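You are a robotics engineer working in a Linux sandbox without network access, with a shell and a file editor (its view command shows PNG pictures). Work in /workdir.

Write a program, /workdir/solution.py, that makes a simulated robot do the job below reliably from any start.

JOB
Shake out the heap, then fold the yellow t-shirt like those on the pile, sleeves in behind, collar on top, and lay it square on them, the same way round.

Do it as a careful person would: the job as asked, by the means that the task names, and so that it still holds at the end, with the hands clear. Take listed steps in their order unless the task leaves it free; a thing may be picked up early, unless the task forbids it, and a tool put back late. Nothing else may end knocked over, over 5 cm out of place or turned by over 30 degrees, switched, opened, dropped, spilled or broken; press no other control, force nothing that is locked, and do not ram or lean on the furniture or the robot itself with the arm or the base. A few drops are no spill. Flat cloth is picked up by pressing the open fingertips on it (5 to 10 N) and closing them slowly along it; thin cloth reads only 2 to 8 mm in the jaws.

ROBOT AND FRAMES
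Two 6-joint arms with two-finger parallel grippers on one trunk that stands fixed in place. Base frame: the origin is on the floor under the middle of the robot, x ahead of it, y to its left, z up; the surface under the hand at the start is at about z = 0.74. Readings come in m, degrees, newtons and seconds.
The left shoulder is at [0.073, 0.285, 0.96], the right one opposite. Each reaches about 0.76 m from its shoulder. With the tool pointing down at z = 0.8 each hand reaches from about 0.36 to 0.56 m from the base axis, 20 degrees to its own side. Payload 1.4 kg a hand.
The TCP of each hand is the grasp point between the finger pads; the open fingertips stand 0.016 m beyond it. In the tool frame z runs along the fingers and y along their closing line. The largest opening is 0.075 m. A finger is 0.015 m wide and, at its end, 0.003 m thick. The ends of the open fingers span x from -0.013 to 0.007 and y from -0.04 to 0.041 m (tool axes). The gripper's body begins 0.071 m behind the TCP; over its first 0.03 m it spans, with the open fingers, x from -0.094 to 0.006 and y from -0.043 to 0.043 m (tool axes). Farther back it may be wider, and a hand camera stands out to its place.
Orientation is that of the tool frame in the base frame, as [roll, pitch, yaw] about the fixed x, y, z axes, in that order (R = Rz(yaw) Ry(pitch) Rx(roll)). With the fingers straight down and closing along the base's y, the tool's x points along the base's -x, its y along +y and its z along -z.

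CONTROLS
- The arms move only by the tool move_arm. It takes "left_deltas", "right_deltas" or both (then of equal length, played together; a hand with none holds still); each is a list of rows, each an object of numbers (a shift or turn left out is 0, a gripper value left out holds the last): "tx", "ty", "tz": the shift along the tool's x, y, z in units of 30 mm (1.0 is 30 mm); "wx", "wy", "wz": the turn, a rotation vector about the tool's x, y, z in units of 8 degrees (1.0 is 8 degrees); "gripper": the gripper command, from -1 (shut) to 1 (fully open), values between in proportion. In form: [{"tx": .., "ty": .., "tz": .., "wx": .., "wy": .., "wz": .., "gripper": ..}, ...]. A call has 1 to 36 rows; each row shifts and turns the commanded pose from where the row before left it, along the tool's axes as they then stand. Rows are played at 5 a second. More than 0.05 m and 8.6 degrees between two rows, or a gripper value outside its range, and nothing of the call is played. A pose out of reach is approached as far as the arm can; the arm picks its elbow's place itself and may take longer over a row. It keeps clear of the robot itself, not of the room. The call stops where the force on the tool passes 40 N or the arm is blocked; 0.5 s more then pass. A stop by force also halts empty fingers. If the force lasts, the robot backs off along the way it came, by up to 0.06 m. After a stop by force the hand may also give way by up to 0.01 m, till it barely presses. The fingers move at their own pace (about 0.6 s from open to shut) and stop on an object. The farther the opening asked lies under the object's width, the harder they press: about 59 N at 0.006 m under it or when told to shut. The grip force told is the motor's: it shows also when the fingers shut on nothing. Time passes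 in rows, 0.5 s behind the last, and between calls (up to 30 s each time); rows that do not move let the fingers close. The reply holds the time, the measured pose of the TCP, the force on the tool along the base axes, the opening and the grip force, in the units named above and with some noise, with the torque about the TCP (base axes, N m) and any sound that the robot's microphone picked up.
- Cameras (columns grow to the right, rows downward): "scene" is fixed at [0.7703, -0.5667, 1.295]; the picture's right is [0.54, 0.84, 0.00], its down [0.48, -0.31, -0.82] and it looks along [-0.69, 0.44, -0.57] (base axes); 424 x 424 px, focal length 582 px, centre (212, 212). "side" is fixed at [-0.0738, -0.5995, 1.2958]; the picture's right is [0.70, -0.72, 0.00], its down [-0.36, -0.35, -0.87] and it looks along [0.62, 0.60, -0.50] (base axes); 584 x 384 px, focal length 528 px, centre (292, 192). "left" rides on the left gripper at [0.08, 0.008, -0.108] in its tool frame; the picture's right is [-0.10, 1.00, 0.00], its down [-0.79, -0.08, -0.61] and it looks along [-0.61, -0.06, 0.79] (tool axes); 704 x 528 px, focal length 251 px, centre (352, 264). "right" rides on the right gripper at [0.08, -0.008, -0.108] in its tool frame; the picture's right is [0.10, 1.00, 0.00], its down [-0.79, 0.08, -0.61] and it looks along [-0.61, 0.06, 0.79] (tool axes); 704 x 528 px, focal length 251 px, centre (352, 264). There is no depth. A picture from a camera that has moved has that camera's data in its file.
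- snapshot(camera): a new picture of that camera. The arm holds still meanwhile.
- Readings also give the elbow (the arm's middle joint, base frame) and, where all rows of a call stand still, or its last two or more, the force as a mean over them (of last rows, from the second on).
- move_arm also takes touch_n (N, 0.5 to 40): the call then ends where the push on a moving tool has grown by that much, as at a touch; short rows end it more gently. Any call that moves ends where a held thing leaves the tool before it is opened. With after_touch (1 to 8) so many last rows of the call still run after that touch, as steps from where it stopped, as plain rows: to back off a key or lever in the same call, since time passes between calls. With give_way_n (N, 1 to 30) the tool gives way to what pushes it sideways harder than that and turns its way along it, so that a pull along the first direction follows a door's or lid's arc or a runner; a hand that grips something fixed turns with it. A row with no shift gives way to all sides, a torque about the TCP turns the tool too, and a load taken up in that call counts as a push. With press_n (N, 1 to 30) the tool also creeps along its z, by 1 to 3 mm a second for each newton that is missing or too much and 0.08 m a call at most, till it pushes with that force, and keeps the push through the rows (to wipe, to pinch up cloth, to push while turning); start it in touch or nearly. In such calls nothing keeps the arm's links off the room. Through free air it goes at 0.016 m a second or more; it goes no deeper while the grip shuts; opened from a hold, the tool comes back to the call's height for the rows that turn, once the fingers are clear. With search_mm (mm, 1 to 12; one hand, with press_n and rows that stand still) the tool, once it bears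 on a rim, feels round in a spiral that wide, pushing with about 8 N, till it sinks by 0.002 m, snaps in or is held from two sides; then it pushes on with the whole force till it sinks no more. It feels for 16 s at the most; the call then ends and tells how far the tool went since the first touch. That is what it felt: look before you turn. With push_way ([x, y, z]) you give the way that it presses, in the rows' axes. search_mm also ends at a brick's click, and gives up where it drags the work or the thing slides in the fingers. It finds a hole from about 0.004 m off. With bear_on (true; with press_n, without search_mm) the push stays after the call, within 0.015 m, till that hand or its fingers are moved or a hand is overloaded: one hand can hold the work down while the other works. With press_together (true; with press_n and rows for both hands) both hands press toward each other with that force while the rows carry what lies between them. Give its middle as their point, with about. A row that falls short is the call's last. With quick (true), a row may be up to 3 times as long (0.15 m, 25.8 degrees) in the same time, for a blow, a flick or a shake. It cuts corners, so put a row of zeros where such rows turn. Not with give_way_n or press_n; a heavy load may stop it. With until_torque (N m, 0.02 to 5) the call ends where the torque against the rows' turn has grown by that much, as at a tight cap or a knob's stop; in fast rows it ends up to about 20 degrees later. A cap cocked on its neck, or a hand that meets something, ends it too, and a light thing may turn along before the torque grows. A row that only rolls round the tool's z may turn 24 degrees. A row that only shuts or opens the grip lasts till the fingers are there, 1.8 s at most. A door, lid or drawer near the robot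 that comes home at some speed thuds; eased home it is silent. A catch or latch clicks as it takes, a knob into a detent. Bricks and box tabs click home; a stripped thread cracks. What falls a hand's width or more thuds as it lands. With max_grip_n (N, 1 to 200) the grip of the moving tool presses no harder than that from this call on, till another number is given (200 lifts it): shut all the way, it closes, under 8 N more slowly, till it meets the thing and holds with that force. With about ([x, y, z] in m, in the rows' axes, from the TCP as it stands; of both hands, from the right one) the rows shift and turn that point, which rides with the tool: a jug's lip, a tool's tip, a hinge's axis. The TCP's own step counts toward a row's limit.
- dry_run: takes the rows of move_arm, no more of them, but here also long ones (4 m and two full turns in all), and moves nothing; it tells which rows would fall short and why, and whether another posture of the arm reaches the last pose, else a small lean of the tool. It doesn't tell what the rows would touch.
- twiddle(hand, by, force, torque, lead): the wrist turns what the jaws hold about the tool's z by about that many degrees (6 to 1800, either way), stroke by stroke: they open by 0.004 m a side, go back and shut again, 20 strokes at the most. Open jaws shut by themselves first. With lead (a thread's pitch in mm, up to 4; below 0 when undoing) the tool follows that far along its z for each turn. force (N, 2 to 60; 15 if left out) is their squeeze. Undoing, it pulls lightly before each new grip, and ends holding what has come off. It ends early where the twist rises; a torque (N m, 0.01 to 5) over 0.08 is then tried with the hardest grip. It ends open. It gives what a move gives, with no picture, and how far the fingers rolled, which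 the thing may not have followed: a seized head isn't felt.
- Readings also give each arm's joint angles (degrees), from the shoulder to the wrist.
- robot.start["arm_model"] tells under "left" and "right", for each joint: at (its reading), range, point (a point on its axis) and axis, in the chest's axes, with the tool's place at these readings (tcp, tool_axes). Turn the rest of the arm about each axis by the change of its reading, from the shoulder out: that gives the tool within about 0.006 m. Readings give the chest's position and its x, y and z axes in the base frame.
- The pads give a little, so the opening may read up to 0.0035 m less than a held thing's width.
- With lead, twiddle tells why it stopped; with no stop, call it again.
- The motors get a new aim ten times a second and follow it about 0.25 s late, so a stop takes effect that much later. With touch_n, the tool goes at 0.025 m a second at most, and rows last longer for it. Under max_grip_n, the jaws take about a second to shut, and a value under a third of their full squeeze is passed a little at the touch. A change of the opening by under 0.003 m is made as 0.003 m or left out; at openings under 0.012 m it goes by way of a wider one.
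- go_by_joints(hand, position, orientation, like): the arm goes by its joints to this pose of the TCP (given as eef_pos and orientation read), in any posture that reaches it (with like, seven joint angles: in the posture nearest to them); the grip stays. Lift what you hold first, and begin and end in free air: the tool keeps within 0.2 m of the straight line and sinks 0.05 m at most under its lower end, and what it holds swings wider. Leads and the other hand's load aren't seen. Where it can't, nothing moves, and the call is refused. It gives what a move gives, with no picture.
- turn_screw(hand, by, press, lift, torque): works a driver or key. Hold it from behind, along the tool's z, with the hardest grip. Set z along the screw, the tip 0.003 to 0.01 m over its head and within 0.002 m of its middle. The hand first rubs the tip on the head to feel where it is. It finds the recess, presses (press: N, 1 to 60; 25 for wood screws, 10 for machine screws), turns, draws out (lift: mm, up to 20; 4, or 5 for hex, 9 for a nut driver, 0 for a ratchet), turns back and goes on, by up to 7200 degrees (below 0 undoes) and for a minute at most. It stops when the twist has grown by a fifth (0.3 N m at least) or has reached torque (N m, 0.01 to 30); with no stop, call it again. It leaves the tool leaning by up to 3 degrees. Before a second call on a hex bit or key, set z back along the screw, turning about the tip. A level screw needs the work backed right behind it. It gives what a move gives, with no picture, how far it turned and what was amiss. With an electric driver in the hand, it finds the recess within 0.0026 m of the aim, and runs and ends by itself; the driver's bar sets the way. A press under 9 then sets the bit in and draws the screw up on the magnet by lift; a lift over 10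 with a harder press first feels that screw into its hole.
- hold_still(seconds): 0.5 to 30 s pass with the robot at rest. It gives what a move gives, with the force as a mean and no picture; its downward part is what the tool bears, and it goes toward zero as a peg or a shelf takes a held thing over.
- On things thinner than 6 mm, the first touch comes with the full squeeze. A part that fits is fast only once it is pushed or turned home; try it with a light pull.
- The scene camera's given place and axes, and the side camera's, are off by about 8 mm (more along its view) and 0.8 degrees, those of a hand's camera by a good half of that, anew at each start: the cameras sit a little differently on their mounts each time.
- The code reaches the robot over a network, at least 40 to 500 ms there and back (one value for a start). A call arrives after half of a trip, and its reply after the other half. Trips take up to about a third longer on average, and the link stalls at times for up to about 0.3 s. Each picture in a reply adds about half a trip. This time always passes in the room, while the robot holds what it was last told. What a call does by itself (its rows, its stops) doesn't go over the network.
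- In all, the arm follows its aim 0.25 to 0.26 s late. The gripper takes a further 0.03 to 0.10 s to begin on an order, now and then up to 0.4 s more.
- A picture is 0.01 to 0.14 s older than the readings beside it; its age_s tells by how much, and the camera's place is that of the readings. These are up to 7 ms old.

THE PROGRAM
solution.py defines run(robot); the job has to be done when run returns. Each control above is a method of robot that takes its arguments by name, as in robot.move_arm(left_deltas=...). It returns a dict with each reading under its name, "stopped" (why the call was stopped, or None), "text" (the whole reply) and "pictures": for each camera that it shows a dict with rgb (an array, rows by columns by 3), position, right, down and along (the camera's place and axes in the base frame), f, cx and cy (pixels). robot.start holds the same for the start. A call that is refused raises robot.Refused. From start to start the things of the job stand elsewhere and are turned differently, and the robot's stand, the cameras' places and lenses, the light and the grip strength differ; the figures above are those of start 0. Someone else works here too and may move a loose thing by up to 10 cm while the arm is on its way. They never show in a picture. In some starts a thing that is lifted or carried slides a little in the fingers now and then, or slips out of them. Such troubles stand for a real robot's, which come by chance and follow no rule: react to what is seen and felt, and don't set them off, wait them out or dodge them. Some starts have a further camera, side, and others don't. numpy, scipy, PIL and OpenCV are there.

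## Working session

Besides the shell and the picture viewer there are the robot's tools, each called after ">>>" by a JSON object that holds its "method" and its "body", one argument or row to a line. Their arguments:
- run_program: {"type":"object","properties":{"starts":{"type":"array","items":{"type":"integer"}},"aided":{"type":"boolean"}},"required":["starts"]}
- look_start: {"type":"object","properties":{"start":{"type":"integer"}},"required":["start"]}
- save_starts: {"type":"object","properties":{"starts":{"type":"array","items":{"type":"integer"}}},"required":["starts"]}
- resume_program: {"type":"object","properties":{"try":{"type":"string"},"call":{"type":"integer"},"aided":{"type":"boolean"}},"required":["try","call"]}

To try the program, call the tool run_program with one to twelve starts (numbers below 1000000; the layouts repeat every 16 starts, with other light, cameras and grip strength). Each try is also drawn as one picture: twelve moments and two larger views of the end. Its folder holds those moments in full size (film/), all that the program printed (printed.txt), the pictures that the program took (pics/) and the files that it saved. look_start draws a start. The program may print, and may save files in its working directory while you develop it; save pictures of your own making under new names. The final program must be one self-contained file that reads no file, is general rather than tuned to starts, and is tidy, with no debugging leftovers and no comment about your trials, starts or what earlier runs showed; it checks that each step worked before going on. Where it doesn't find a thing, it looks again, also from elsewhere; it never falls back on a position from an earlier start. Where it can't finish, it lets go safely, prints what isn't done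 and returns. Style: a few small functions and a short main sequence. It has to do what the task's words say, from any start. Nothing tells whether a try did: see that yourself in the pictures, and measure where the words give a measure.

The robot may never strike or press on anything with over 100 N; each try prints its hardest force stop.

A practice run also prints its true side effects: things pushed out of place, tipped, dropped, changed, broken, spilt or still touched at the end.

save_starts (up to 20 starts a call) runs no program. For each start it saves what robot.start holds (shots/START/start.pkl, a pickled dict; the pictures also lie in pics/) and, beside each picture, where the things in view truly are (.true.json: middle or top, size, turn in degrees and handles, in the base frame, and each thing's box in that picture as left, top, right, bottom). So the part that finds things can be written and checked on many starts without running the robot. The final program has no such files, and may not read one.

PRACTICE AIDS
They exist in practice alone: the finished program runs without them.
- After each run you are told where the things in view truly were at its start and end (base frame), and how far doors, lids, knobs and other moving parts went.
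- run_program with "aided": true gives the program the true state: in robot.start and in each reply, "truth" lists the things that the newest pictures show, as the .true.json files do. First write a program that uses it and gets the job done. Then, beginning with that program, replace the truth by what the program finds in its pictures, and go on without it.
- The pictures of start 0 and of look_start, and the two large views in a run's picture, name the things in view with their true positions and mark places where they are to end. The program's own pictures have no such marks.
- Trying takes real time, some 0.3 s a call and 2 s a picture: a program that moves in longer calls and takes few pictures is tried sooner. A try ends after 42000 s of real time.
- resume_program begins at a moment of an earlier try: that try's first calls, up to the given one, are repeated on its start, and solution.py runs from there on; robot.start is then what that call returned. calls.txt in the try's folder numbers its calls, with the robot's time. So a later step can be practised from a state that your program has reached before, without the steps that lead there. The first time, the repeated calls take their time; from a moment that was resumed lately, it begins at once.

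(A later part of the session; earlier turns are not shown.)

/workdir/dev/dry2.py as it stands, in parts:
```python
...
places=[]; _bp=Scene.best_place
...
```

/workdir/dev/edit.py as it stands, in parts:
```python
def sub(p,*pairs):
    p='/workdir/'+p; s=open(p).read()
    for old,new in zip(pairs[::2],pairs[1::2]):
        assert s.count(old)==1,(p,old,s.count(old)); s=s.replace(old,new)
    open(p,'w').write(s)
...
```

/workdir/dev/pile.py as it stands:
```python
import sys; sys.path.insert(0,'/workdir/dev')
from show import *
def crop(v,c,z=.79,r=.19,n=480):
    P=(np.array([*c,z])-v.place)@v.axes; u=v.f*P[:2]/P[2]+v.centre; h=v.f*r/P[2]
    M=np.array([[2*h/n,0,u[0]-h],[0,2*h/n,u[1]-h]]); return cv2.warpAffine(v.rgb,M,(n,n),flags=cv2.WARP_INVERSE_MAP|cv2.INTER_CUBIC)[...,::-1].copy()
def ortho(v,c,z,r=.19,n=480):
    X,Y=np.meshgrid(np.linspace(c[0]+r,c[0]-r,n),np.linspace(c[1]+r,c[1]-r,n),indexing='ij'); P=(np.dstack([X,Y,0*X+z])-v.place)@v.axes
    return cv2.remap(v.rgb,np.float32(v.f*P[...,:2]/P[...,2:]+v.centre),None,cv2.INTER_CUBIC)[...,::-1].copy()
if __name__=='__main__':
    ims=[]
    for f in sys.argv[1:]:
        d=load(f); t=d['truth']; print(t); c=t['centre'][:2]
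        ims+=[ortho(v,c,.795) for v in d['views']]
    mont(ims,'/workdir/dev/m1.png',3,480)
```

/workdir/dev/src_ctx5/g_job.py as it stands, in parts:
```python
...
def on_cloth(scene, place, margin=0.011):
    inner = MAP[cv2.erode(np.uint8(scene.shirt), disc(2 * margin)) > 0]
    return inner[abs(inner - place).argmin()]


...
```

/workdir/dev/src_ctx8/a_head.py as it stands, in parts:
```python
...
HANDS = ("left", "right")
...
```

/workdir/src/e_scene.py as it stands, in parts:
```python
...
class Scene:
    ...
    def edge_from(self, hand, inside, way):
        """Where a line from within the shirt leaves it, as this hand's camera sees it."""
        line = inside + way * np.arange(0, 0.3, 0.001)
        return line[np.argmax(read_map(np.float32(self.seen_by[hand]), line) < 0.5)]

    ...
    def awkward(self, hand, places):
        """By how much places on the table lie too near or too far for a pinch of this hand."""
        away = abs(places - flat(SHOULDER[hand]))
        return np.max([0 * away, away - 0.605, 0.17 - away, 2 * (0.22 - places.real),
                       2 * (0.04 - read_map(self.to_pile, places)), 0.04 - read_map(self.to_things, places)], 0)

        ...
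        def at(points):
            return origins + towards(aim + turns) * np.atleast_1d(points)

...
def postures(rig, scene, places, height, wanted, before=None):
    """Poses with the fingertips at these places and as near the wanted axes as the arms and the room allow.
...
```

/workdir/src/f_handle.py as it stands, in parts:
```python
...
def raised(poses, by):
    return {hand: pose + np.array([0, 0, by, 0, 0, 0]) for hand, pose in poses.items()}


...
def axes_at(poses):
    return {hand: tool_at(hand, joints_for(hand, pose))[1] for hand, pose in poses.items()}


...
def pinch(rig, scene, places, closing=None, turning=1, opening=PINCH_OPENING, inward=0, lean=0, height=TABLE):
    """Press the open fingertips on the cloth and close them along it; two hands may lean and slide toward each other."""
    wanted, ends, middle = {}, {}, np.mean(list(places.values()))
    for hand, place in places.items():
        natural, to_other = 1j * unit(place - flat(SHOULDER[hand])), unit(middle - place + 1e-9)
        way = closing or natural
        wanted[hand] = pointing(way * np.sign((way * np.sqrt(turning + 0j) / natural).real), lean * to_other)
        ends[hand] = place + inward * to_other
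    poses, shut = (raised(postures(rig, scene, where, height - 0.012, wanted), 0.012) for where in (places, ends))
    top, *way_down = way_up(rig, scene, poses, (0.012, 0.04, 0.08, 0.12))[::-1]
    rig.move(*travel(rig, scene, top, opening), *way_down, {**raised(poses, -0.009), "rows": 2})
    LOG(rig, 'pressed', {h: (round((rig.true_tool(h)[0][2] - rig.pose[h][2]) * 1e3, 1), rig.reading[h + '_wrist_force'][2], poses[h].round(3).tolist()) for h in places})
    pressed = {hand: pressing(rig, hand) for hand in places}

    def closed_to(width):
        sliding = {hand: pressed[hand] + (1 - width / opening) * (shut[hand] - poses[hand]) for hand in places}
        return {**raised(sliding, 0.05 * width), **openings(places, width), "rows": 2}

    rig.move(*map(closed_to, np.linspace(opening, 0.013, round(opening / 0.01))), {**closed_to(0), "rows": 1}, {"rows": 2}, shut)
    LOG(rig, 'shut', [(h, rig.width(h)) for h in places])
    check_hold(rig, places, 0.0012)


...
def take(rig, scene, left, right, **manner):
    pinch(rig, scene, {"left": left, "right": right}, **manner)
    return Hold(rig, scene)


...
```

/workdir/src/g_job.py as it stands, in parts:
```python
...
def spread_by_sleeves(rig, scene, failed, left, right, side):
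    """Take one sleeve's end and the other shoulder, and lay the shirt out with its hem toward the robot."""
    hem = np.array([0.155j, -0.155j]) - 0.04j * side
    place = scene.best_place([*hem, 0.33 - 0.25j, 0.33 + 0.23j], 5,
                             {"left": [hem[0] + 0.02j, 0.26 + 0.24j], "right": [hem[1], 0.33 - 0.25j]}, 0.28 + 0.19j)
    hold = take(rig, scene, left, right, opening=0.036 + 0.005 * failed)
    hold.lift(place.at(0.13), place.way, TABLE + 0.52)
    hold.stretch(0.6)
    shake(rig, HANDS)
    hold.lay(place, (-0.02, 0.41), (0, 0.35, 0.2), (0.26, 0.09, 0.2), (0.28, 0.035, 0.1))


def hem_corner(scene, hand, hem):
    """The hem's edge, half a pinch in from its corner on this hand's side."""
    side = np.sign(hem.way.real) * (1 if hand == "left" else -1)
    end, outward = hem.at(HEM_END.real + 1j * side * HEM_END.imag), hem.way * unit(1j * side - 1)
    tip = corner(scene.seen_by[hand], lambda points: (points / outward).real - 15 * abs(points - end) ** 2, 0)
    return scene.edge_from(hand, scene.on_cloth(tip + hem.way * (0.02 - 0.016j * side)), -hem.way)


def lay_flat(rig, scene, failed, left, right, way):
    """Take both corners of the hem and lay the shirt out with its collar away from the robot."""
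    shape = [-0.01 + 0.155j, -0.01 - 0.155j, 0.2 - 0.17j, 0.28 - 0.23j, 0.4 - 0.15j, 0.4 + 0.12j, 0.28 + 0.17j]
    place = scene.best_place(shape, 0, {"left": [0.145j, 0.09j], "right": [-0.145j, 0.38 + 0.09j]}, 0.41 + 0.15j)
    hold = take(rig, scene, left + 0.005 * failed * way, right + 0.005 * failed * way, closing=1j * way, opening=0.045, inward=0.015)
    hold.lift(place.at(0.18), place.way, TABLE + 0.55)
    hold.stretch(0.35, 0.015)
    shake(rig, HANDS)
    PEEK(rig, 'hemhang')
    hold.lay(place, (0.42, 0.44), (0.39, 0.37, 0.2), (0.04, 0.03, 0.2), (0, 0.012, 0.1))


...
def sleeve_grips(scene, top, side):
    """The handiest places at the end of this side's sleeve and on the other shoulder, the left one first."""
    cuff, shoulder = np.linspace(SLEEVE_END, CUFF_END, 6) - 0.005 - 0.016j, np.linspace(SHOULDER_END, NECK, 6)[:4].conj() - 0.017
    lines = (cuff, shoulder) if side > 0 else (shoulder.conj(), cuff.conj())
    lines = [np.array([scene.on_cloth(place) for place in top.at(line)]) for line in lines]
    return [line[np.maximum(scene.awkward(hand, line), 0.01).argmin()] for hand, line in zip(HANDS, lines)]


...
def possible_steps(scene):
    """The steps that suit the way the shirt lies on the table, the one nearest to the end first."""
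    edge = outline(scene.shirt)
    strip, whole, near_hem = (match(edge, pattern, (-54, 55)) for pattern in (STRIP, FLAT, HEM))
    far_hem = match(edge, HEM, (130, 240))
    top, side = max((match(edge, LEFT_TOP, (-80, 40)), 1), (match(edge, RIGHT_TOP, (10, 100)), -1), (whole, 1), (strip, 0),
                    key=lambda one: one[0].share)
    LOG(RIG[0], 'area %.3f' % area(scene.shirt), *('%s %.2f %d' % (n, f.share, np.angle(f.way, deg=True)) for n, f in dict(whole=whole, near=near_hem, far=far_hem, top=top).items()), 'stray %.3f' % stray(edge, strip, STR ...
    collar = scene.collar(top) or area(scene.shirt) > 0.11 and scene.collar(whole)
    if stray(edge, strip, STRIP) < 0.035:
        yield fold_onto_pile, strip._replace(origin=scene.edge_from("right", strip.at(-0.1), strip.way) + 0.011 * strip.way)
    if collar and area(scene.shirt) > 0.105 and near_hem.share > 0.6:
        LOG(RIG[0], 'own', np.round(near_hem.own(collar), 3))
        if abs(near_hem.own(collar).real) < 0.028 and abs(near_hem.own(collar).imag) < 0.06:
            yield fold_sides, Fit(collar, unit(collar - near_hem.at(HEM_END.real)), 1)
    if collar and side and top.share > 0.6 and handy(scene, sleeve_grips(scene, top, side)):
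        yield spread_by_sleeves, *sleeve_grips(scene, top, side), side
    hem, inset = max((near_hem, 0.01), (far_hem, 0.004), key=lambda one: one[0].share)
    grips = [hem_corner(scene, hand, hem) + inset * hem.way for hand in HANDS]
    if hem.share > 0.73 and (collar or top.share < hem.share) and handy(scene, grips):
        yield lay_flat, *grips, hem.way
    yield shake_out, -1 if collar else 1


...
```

```bash
cd /workdir && python3 - <<'E'
exec(open('dev/edit.py').read())
sub('src/f_handle.py','''    poses, shut = (raised(postures(rig, scene, where, height - 0.012, wanted), 0.012) for where in (places, ends))
''','''    poses = raised(postures(rig, scene, places, height - 0.008, wanted), 0.008)
    shut = postures(rig, scene, ends, height, axes_at(poses), poses) if inward else poses
''')
sub('src/g_job.py','{"left": [hem[0] + 0.02j, 0.26 + 0.24j], "right": [hem[1], 0.33 - 0.25j]}','{"left": [hem[0] - 0.04, hem[0] + 0.02j, 0.26 + 0.24j], "right": [hem[1] - 0.04, 0.3 - 0.25j]}',
'''    return scene.edge_from(hand, scene.on_cloth(tip + hem.way * (0.02 - 0.016j * side)), -hem.way)
''','''    return handiest(scene, hand, [scene.edge_from(hand, scene.on_cloth(tip + hem.way * (0.02 - 1j * side * along)), -hem.way)
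                                  + inset * hem.way for along in np.arange(0.016, 0.05, 0.008)])
''','''def hem_corner(scene, hand, hem):
    """The hem's edge, half a pinch in from its corner on this hand's side."""''','''def handiest(scene, hand, places):
    """The first of these places that is easy to pinch, else the least awkward."""
    return places[np.maximum(scene.awkward(hand, np.array(places)) + 0.002 * np.arange(len(places)), 0.015).argmin()]


def hem_corner(scene, hand, hem, inset):
    """A place on the hem, half a pinch or more in from its corner on this hand's side."""''',
"grips = [hem_corner(scene, hand, hem) + inset * hem.way for hand in HANDS]","grips = [hem_corner(scene, hand, hem, inset) for hand in HANDS]",
'''    lines = [np.array([scene.on_cloth(place) for place in top.at(line)]) for line in lines]
    return [line[np.maximum(scene.awkward(hand, line), 0.01).argmin()] for hand, line in zip(HANDS, lines)]
''','''    return [handiest(scene, hand, [scene.on_cloth(place) for place in top.at(line)]) for hand, line in zip(HANDS, lines)]
''',"take(rig, scene, left + 0.005 * failed * way, right","take(rig, scene, left + (0.005 - 0.015j) * failed * way, right")
E
./mk.sh exp10; dev/dry.sh -v | cut -c1-190 | head -30;  python3 dev/dry2.py -l runs/040_start{29,33,34,31}/d*after_sleeves.pkl | cut -c1-64,110-250 &  python3 dev/dry2.py -l runs/040_start{29,33,34,31,30,32,37}/d*after_shake.pkl | cut -c1-64,110-250; wait
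```

```text
1 sides1 sim 25 cpu 1.6 place (0.21-0.19j) 0 cost 0.038 (0.007, 'arm7-2', 'call', 7, [0.2, -0.26, 0.92, 27.98, -18.74, 77.76], [0.58, -0.26, 0.92, 28.04, 10.99, -9.55])  
7 sides1 sim 24 cpu 1.6 place (0.22-0.28j) 0 cost 0.012 (0.007, 'arm7-3', 'call', 7, [0.2, -0.24, 1.02, 31.66, -24.01, 81.43], [0.6, -0.24, 1.02, 38.65, 16.25, -8.81])  
040 29/d05 flat (19, '7-7', 3) l(0,-14,-89) r(0,-25,-89) | l(20, | cost 0.044  
040 29/d15 flat (69, '7-7', 3) l(0,-9,88) r(0,-7,88) | l(16,64,8 0.038  
040 33/d11 flat (108, '7-7', 3) l(2,-7,-44) r(0,-14,-89) | l(22,) | cost 0.049  
040 33/d13 flat (999,) cost 0.053  Interrupted('out of reach')
040 34/d05 flat (79, '14-0', 3) l(4,-6,-80) r(0,-2,-88) | l(38,4| cost 0.015  
040 34/d13 shake 1 (999,)   
040 31/d06 flat (94, '7-6', 3) l(0,-4,89) r(0,0,89) | l(31,56,800.055  
040 29/d04 sleeves 1 (234, '7-6', 1) l(5,15,69) r(0,0,-89) | l(2) | cost 0.014  
040 29/d08 shake 1 (999,)   
040 29/d11 shake 1 (999,)   
040 29/d14 sleeves -1 (62, '6-3', 1) l(-18,3,-11) r(0,0,52) | l(4,53) | cost 0.081  
040 33/d04 shake 1 (999,)   
040 33/d07 shake 1 (999,)   
040 33/d10 sleeves 1 (247, '6-3', 3) l(5,27,77) r(0,-6,-89) | l() | cost 0.018  
040 34/d04 sleeves 1 (199, '10-3', 10) l(14,24,59) r(0,0,73) | l4) | cost 0.006  
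040 34/d09 shake 1 (999,)   
040 34/d12 sleeves 1 (123, '7-3', 3) l(28,15,28) r(-4,5,52) | l() | cost 0.006  
040 31/d05 sleeves 1 (222, '6-3', 3) l(8,16,62) r(0,0,80) | l(27| cost 0.013  
040 31/d13 shake 1 (999,)   
040 30/d04 sleeves 1 (190, '7-3', 11) l(16,19,49) r(0,0,68) | l(9) | cost 0.013  
040 32/d04 sleeves 1 (190, '7-3', 1) l(17,16,42) r(0,0,61) | l(2 | cost 0.021  
040 37/d04 sleeves 1 (210, '6-3', 3) l(8,11,54) r(0,0,72) | l(27 | cost 0.025  
040 37/d12 shake 1 (999,)   
```

>>> {"method": "run_program", "body": {
  "starts": [40,41,42,43,44,45,46,47,48,49,50,51],
  "aided": true
}}

```text
start 40: the program ran to its end; ended at 545 s after 197 calls; force stops 0; side effects: none; picture: runs/043_start40/film.png
truly, at the start (base frame, m): yellow t-shirt middle [0.338, -0.308, 0.774], its own corners (two of the hem, then the upper outer ends) [[0.382, -0.315, 0.741], [0.332, -0.335, 0.742], [0.222, -0.317, 0.741], [0.378, -0.25, 0.741]], the middle of its top edge [0.308, -0.307, 0.796], 18% lying open; folded pink t-shirt middle [0.312, 0.086, 0.771], turned -96.0 degrees; folded blue t-shirt middle [0.322, 0.083, 0.75], turned -99.0 degrees; mini blender base middle [0.539, -0.553, 0.782], turned -90.0 degrees
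truly, at the end (base frame, m): yellow t-shirt middle [0.312, -0.248, 0.755], its own corners (two of the hem, then the upper outer ends) [[0.378, -0.21, 0.743], [0.212, -0.077, 0.742], [0.226, -0.059, 0.762], [0.351, -0.509, 0.746]], the middle of its top edge [0.23, -0.302, 0.742], 40% lying open; folded pink t-shirt middle [0.312, 0.086, 0.771], turned -96.0 degrees; folded blue t-shirt middle [0.322, 0.083, 0.75], turned -99.0 degrees
False

start 41: the program ran to its end; ended at 498 s after 186 calls; force stops 0; side effects: none; picture: runs/043_start41/film.png
truly, at the start (base frame, m): yellow t-shirt middle [0.334, -0.211, 0.772], its own corners (two of the hem, then the upper outer ends) [[0.33, -0.132, 0.741], [0.338, -0.204, 0.741], [0.236, -0.26, 0.741], [0.411, -0.156, 0.741]], the middle of its top edge [0.312, -0.295, 0.745], 20% lying open; folded pink t-shirt middle [0.382, 0.174, 0.771], turned -65.0 degrees; folded blue t-shirt middle [0.389, 0.181, 0.75], turned -68.0 degrees; mini blender base middle [0.539, -0.453, 0.782], turned -90.0 degrees
truly, at the end (base frame, m): yellow t-shirt middle [0.365, -0.162, 0.747], its own corners (two of the hem, then the upper outer ends) [[0.21, -0.294, 0.75], [0.221, -0.034, 0.754], [0.473, 0.037, 0.76], [0.499, -0.337, 0.762]], the middle of its top edge [0.559, -0.149, 0.746], 76% lying open; folded pink t-shirt middle [0.382, 0.174, 0.771], turned -65.0 degrees; folded blue t-shirt middle [0.389, 0.181, 0.75], turned -68.0 degrees; mini blender base middle [0.539, -0.453, 0.782], turned -90.0 degrees
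False

start 42: the program ran to its end; ended at 542 s after 183 calls; force stops 0; side effects: none; picture: runs/043_start42/film.png
truly, at the start (base frame, m): yellow t-shirt middle [0.388, -0.257, 0.774], its own corners (two of the hem, then the upper outer ends) [[0.432, -0.265, 0.741], [0.382, -0.285, 0.742], [0.273, -0.267, 0.741], [0.428, -0.2, 0.741]], the middle of its top edge [0.359, -0.257, 0.796], 18% lying open; folded pink t-shirt middle [0.364, 0.12, 0.771], turned -58.0 degrees; folded blue t-shirt middle [0.37, 0.125, 0.75], turned -60.0 degrees; mini blender base middle [0.589, -0.503, 0.782], turned -90.0 degrees
truly, at the end (base frame, m): yellow t-shirt middle [0.346, -0.244, 0.753], its own corners (two of the hem, then the upper outer ends) [[0.414, -0.377, 0.741], [0.389, -0.492, 0.759], [0.466, -0.202, 0.75], [0.358, -0.082, 0.741]], the middle of its top edge [0.261, -0.112, 0.749], 38% lying open; folded pink t-shirt middle [0.364, 0.12, 0.771], turned -58.0 degrees; folded blue t-shirt middle [0.37, 0.125, 0.75], turned -60.0 degrees
False

start 43: the program ran to its end; ended at 610 s after 216 calls; force stops 0; side effects: none; picture: runs/043_start43/film.png
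truly, at the start (base frame, m): yellow t-shirt middle [0.366, -0.305, 0.772], its own corners (two of the hem, then the upper outer ends) [[0.37, -0.384, 0.741], [0.362, -0.312, 0.741], [0.464, -0.256, 0.741], [0.289, -0.36, 0.741]], the middle of its top edge [0.388, -0.221, 0.745], 21% lying open; folded pink t-shirt middle [0.358, 0.084, 0.771], turned -99.0 degrees; folded blue t-shirt middle [0.367, 0.081, 0.75], turned -102.0 degrees; mini blender base middle [0.589, -0.553, 0.782], turned -90.0 degrees
truly, at the end (base frame, m): yellow t-shirt middle [0.331, -0.219, 0.751], its own corners (two of the hem, then the upper outer ends) [[0.322, -0.404, 0.742], [0.386, -0.364, 0.75], [0.319, -0.05, 0.753], [0.455, -0.236, 0.741]], the middle of its top edge [0.324, -0.063, 0.743], 52% lying open; folded pink t-shirt middle [0.357, 0.084, 0.771], turned -99.0 degrees; folded blue t-shirt middle [0.367, 0.081, 0.75], turned -102.0 degrees
False

start 44: the program ran to its end; ended at 529 s after 194 calls; force stops 0; side effects: none; picture: runs/043_start44/film.png
truly, at the start (base frame, m): yellow t-shirt middle [0.334, -0.311, 0.772], its own corners (two of the hem, then the upper outer ends) [[0.33, -0.232, 0.741], [0.338, -0.304, 0.741], [0.236, -0.36, 0.741], [0.411, -0.256, 0.741]], the middle of its top edge [0.312, -0.395, 0.745], 20% lying open; folded pink t-shirt middle [0.32, 0.077, 0.771], turned -108.0 degrees; folded blue t-shirt middle [0.329, 0.079, 0.75], turned -111.0 degrees
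truly, at the end (base frame, m): yellow t-shirt middle [0.466, -0.251, 0.748], its own corners (two of the hem, then the upper outer ends) [[0.575, -0.026, 0.742], [0.311, -0.049, 0.742], [0.314, -0.364, 0.741], [0.592, -0.369, 0.741]], the middle of its top edge [0.534, -0.414, 0.742], 75% lying open; folded pink t-shirt middle [0.32, 0.078, 0.771], turned -108.0 degrees; folded blue t-shirt middle [0.329, 0.08, 0.75], turned -111.0 degrees
False

start 45: the program ran to its end; ended at 527 s after 193 calls; force stops 0; side effects: none; picture: runs/043_start45/film.png
truly, at the start (base frame, m): yellow t-shirt middle [0.312, -0.208, 0.774], its own corners (two of the hem, then the upper outer ends) [[0.268, -0.201, 0.741], [0.318, -0.181, 0.742], [0.428, -0.198, 0.741], [0.272, -0.266, 0.741]], the middle of its top edge [0.342, -0.208, 0.796], 18% lying open; folded pink t-shirt middle [0.361, 0.183, 0.771], turned -85.0 degrees; folded blue t-shirt middle [0.373, 0.191, 0.75], turned -88.0 degrees; mini blender base middle [0.539, -0.453, 0.782], turned -90.0 degrees
truly, at the end (base frame, m): yellow t-shirt middle [0.314, -0.193, 0.747], its own corners (two of the hem, then the upper outer ends) [[0.289, -0.454, 0.742], [0.423, -0.213, 0.752], [0.254, 0.066, 0.742], [0.479, -0.301, 0.744]], the middle of its top edge [0.39, -0.06, 0.742], 56% lying open; folded pink t-shirt middle [0.361, 0.183, 0.771], turned -85.0 degrees; folded blue t-shirt middle [0.373, 0.191, 0.75], turned -88.0 degrees; mini blender base middle [0.539, -0.453, 0.782], turned -90.0 degrees
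False

start 46: the program ran to its end; ended at 527 s after 174 calls; force stops 0; side effects: none; picture: runs/043_start46/film.png
truly, at the start (base frame, m): yellow t-shirt middle [0.366, -0.355, 0.772], its own corners (two of the hem, then the upper outer ends) [[0.37, -0.434, 0.741], [0.362, -0.362, 0.741], [0.464, -0.305, 0.741], [0.289, -0.41, 0.741]], the middle of its top edge [0.388, -0.271, 0.745], 21% lying open; folded pink t-shirt middle [0.361, 0.026, 0.771], turned -105.0 degrees; folded blue t-shirt middle [0.371, 0.026, 0.75], turned -107.0 degrees
truly, at the end (base frame, m): yellow t-shirt middle [0.347, 0.029, 0.796], its own corners (two of the hem, then the upper outer ends) [[0.445, 0.032, 0.79], [0.432, -0.015, 0.793], [0.409, 0.05, 0.792], [0.39, -0.018, 0.805]], the middle of its top edge [0.452, 0.006, 0.786], 27% lying open; folded pink t-shirt middle [0.361, 0.026, 0.771], turned -105.0 degrees; folded blue t-shirt middle [0.371, 0.026, 0.75], turned -107.0 degrees
True

start 47: the program ran to its end; ended at 608 s after 206 calls; force stops 0; side effects: none; picture: runs/043_start47/film.png
truly, at the start (base frame, m): yellow t-shirt middle [0.312, -0.308, 0.774], its own corners (two of the hem, then the upper outer ends) [[0.268, -0.301, 0.741], [0.318, -0.281, 0.742], [0.428, -0.298, 0.741], [0.272, -0.366, 0.741]], the middle of its top edge [0.342, -0.308, 0.796], 18% lying open; folded pink t-shirt middle [0.328, 0.091, 0.771], turned -103.0 degrees; folded blue t-shirt middle [0.338, 0.09, 0.75], turned -106.0 degrees; mini blender base middle [0.539, -0.553, 0.782], turned -90.0 degrees
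truly, at the end (base frame, m): yellow t-shirt middle [0.426, -0.235, 0.75], its own corners (two of the hem, then the upper outer ends) [[0.216, -0.226, 0.742], [0.191, -0.23, 0.744], [0.499, -0.199, 0.741], [0.562, -0.269, 0.746]], the middle of its top edge [0.614, -0.275, 0.747], 42% lying open; folded pink t-shirt middle [0.328, 0.091, 0.771], turned -103.0 degrees; folded blue t-shirt middle [0.338, 0.09, 0.75], turned -106.0 degrees; leaflet middle [0.724, -0.038, 0.873], turned -90.0 degrees
False

start 48: the program ran to its end; ended at 509 s after 182 calls; force stops 0; side effects: none; picture: runs/043_start48/film.png
truly, at the start (base frame, m): yellow t-shirt middle [0.434, -0.311, 0.772], its own corners (two of the hem, then the upper outer ends) [[0.43, -0.232, 0.741], [0.438, -0.304, 0.741], [0.336, -0.36, 0.741], [0.511, -0.256, 0.741]], the middle of its top edge [0.412, -0.395, 0.745], 20% lying open; folded pink t-shirt middle [0.438, 0.077, 0.771], turned -69.0 degrees; folded blue t-shirt middle [0.446, 0.086, 0.75], turned -72.0 degrees
truly, at the end (base frame, m): yellow t-shirt middle [0.548, -0.215, 0.752], its own corners (two of the hem, then the upper outer ends) [[0.428, -0.015, 0.8], [0.592, -0.098, 0.755], [0.497, -0.434, 0.741], [0.563, -0.07, 0.741]], the middle of its top edge [0.499, -0.315, 0.745], 39% lying open; folded pink t-shirt middle [0.438, 0.077, 0.771], turned -69.0 degrees; folded blue t-shirt middle [0.446, 0.086, 0.75], turned -72.0 degrees
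False

start 49: the program ran to its end; ended at 538 s after 171 calls; force stops 0; side effects: none; picture: runs/043_start49/film.png
truly, at the start (base frame, m): yellow t-shirt middle [0.334, -0.211, 0.772], its own corners (two of the hem, then the upper outer ends) [[0.33, -0.132, 0.741], [0.338, -0.204, 0.741], [0.236, -0.26, 0.741], [0.411, -0.156, 0.741]], the middle of its top edge [0.312, -0.295, 0.745], 20% lying open; folded pink t-shirt middle [0.327, 0.176, 0.771], turned -118.0 degrees; folded blue t-shirt middle [0.336, 0.18, 0.75], turned -121.0 degrees; mini blender base middle [0.539, -0.453, 0.782], turned -90.0 degrees
truly, at the end (base frame, m): yellow t-shirt middle [0.29, -0.174, 0.755], its own corners (two of the hem, then the upper outer ends) [[0.298, -0.442, 0.749], [0.321, -0.257, 0.759], [0.249, 0.024, 0.743], [0.43, -0.13, 0.746]], the middle of its top edge [0.269, -0.002, 0.742], 37% lying open; folded pink t-shirt middle [0.327, 0.176, 0.771], turned -118.0 degrees; mini blender base middle [0.539, -0.453, 0.782], turned -90.0 degrees; folded blue t-shirt middle [0.336, 0.18, 0.75], turned -121.0 degrees
False

start 50: the program ran to its end; ended at 588 s after 203 calls; force stops 0; side effects: none; picture: runs/043_start50/film.png
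truly, at the start (base frame, m): yellow t-shirt middle [0.362, -0.358, 0.774], its own corners (two of the hem, then the upper outer ends) [[0.318, -0.351, 0.741], [0.368, -0.331, 0.742], [0.478, -0.348, 0.741], [0.322, -0.416, 0.741]], the middle of its top edge [0.392, -0.358, 0.796], 18% lying open; folded pink t-shirt middle [0.338, 0.029, 0.771], turned -109.0 degrees; folded blue t-shirt middle [0.347, 0.031, 0.75], turned -112.0 degrees
truly, at the end (base frame, m): yellow t-shirt middle [0.34, -0.263, 0.75], its own corners (two of the hem, then the upper outer ends) [[0.471, -0.122, 0.742], [0.36, -0.107, 0.743], [0.407, -0.207, 0.741], [0.433, -0.404, 0.742]], the middle of its top edge [0.308, -0.431, 0.742], 57% lying open; folded pink t-shirt middle [0.338, 0.029, 0.771], turned -109.0 degrees; folded blue t-shirt middle [0.347, 0.031, 0.75], turned -112.0 degrees
False

start 51: the program ran to its end; ended at 372 s after 139 calls; force stops 0; side effects: none; picture: runs/043_start51/film.png
truly, at the start (base frame, m): yellow t-shirt middle [0.384, -0.311, 0.772], its own corners (two of the hem, then the upper outer ends) [[0.38, -0.232, 0.741], [0.388, -0.304, 0.741], [0.286, -0.36, 0.741], [0.461, -0.256, 0.741]], the middle of its top edge [0.362, -0.395, 0.745], 20% lying open; folded pink t-shirt middle [0.329, 0.084, 0.771], turned -102.0 degrees; folded blue t-shirt middle [0.339, 0.082, 0.75], turned -104.0 degrees; mini blender base middle [0.589, -0.553, 0.782], turned -90.0 degrees
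truly, at the end (base frame, m): yellow t-shirt middle [0.316, 0.091, 0.795], its own corners (two of the hem, then the upper outer ends) [[0.428, 0.144, 0.79], [0.401, 0.038, 0.791], [0.368, 0.113, 0.789], [0.373, 0.042, 0.802]], the middle of its top edge [0.419, 0.065, 0.783], 28% lying open; folded pink t-shirt middle [0.329, 0.084, 0.771], turned -102.0 degrees; folded blue t-shirt middle [0.339, 0.082, 0.75], turned -104.0 degrees
False
```

```bash
cd /workdir; cat > dev/flow.sh <<'E'
#!/bin/bash
cd /workdir; for d in runs/$1_*; do echo -n "${d:14} "; grep -E "_after_|INTERR|again|pile stray|Error" $d/log.txt | sed -E 's/.*d([0-9]+)_after_(\S+) .*/\1\2/; s/.*INTERRUPTED (Interrupted)?(.{0,90}).*/[\2]/; s/.*pile stray (\S+).*/(\1)/; s/.*again/+/' | tr '\n' ' '; tail -1 $d/log.txt | cut -c1-13; done
E
chmod +x dev/flow.sh; dev/flow.sh 043; python3 dev/tri.py 043 '-k=sides|pile' -c=6 -w=320 -q=1 | cut -c1-170
```

```text
40 01None 04shake 05sleeves 08shake 11shake 14shake 17shake  545.0  7712 
41 01None 04shake 07shake 10shake 11sleeves 14shake 15flat  497.5  6480 
42 01None 04shake 05sleeves 08shake 11shake 12sleeves 15shake  541.9  7638 
43 01None 04shake 05sleeves 06flat 07sides 08pile (0.021) 09off 12shake 15shake 16flat  609.3  7951 
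44 01None [('stopped in row 8 (right hand): the held thing left the tool; the commanded pose is now t] 02shake! 05shake 08shake 09sleeves 10flat 13shake [Empty()] 14sleeves! 15sleeves  528.5  7091 
45 01None 04shake 05sleeves 06flat 09shake 12shake 15shake  526.9  7354 
46 01None 04shake 05sleeves 08shake 09sleeves 10flat 11sides 12pile (0.018)  526.1  6894 
47 01None 04shake 05sleeves 06flat [('stopped in row 4 (left hand): the held thing left the tool; the commanded pose is now th] 07sleeves! [('stopped in row 7 (left hand): the held thing left the tool; the commanded pose is now th] 08sleeves! [Empty()] 09sleeves! 12shake 13sleeves 14flat 15sides  606.9  7230 
48 01None 04shake 05flat 06sleeves 09shake 12shake 13sleeves  508.3  7019 
49 01None 04shake 07shake 10shake 11flat 14shake  537.1  7049 
50 01None 04shake 05sleeves 06flat 07sides 08pile (0.031) 09off [('out of reach')] 11shake! 14shake 15flat  587.3  7726 
51 01None 04shake 05flat 06sleeves 07flat 08sides 09pile (0.021)  371.3  4679 
043 43 d07 sides 4.4/4.2 len 431 way-11 (636,-265) [(80,-74),(78,-80),(78,-76)]
043 43 d08 pile 4.9/6.5 W203 fill0.83 low788 top 0.821 mid (-15,-1) neck (90,-29) [(-111,-71),(75,-105),(89,76),(-104,78)] fit (107,0) 0
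043 46 d11 sides 2.4/3.5 len 434 way-12 (643,-296) [(77,-74),(80,-81),(82,-76)]
043 46 d12 pile 7.0/6.6 W200 fill0.83 low780 top 0.819 mid (-14,-1) neck (93,4) [(-104,-86),(87,-88),(70,105),(-118,74)] fit (105,0) 1
043 47 d15 sides 4.3/4.1 len 423 way1 None [(51,-82),(55,-82),(61,-82)]
043 50 d07 sides 2.4/3.5 len 423 way0 (628,-249) [(87,-69),(91,-82),(87,-64)]
043 50 d08 pile 4.8/4.8 W200 fill0.85 low783 top 0.822 mid (-8,1) neck (131,-22) [(-98,-86),(109,-98),(102,82),(-97,92)] fit (107,-15) -2
043 51 d08 sides 3.6/4.3 len 428 way-9 (630,-256) [(78,-85),(79,-89),(76,-84)]
043 51 d09 pile 7.3/6.5 W203 fill0.86 low785 top 0.818 mid (-14,4) neck (92,0) [(-109,-76),(83,-98),(72,110),(-104,82)] fit (116,-9) 0
```

View /workdir/dev/m1.png

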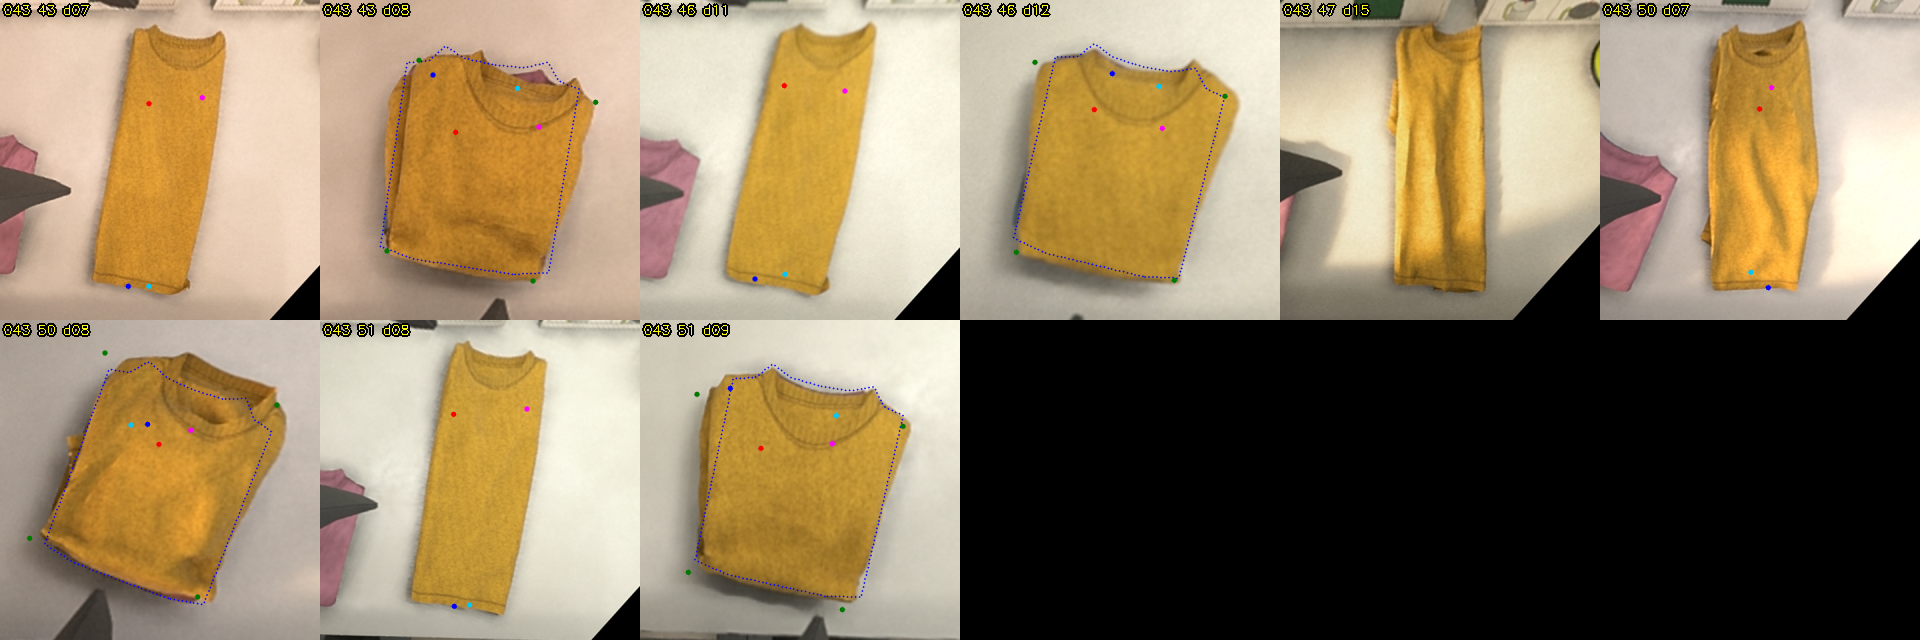

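```bash
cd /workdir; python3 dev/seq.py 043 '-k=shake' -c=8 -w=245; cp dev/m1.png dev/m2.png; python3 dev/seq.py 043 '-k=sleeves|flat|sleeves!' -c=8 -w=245
```

```text
(no output)
```

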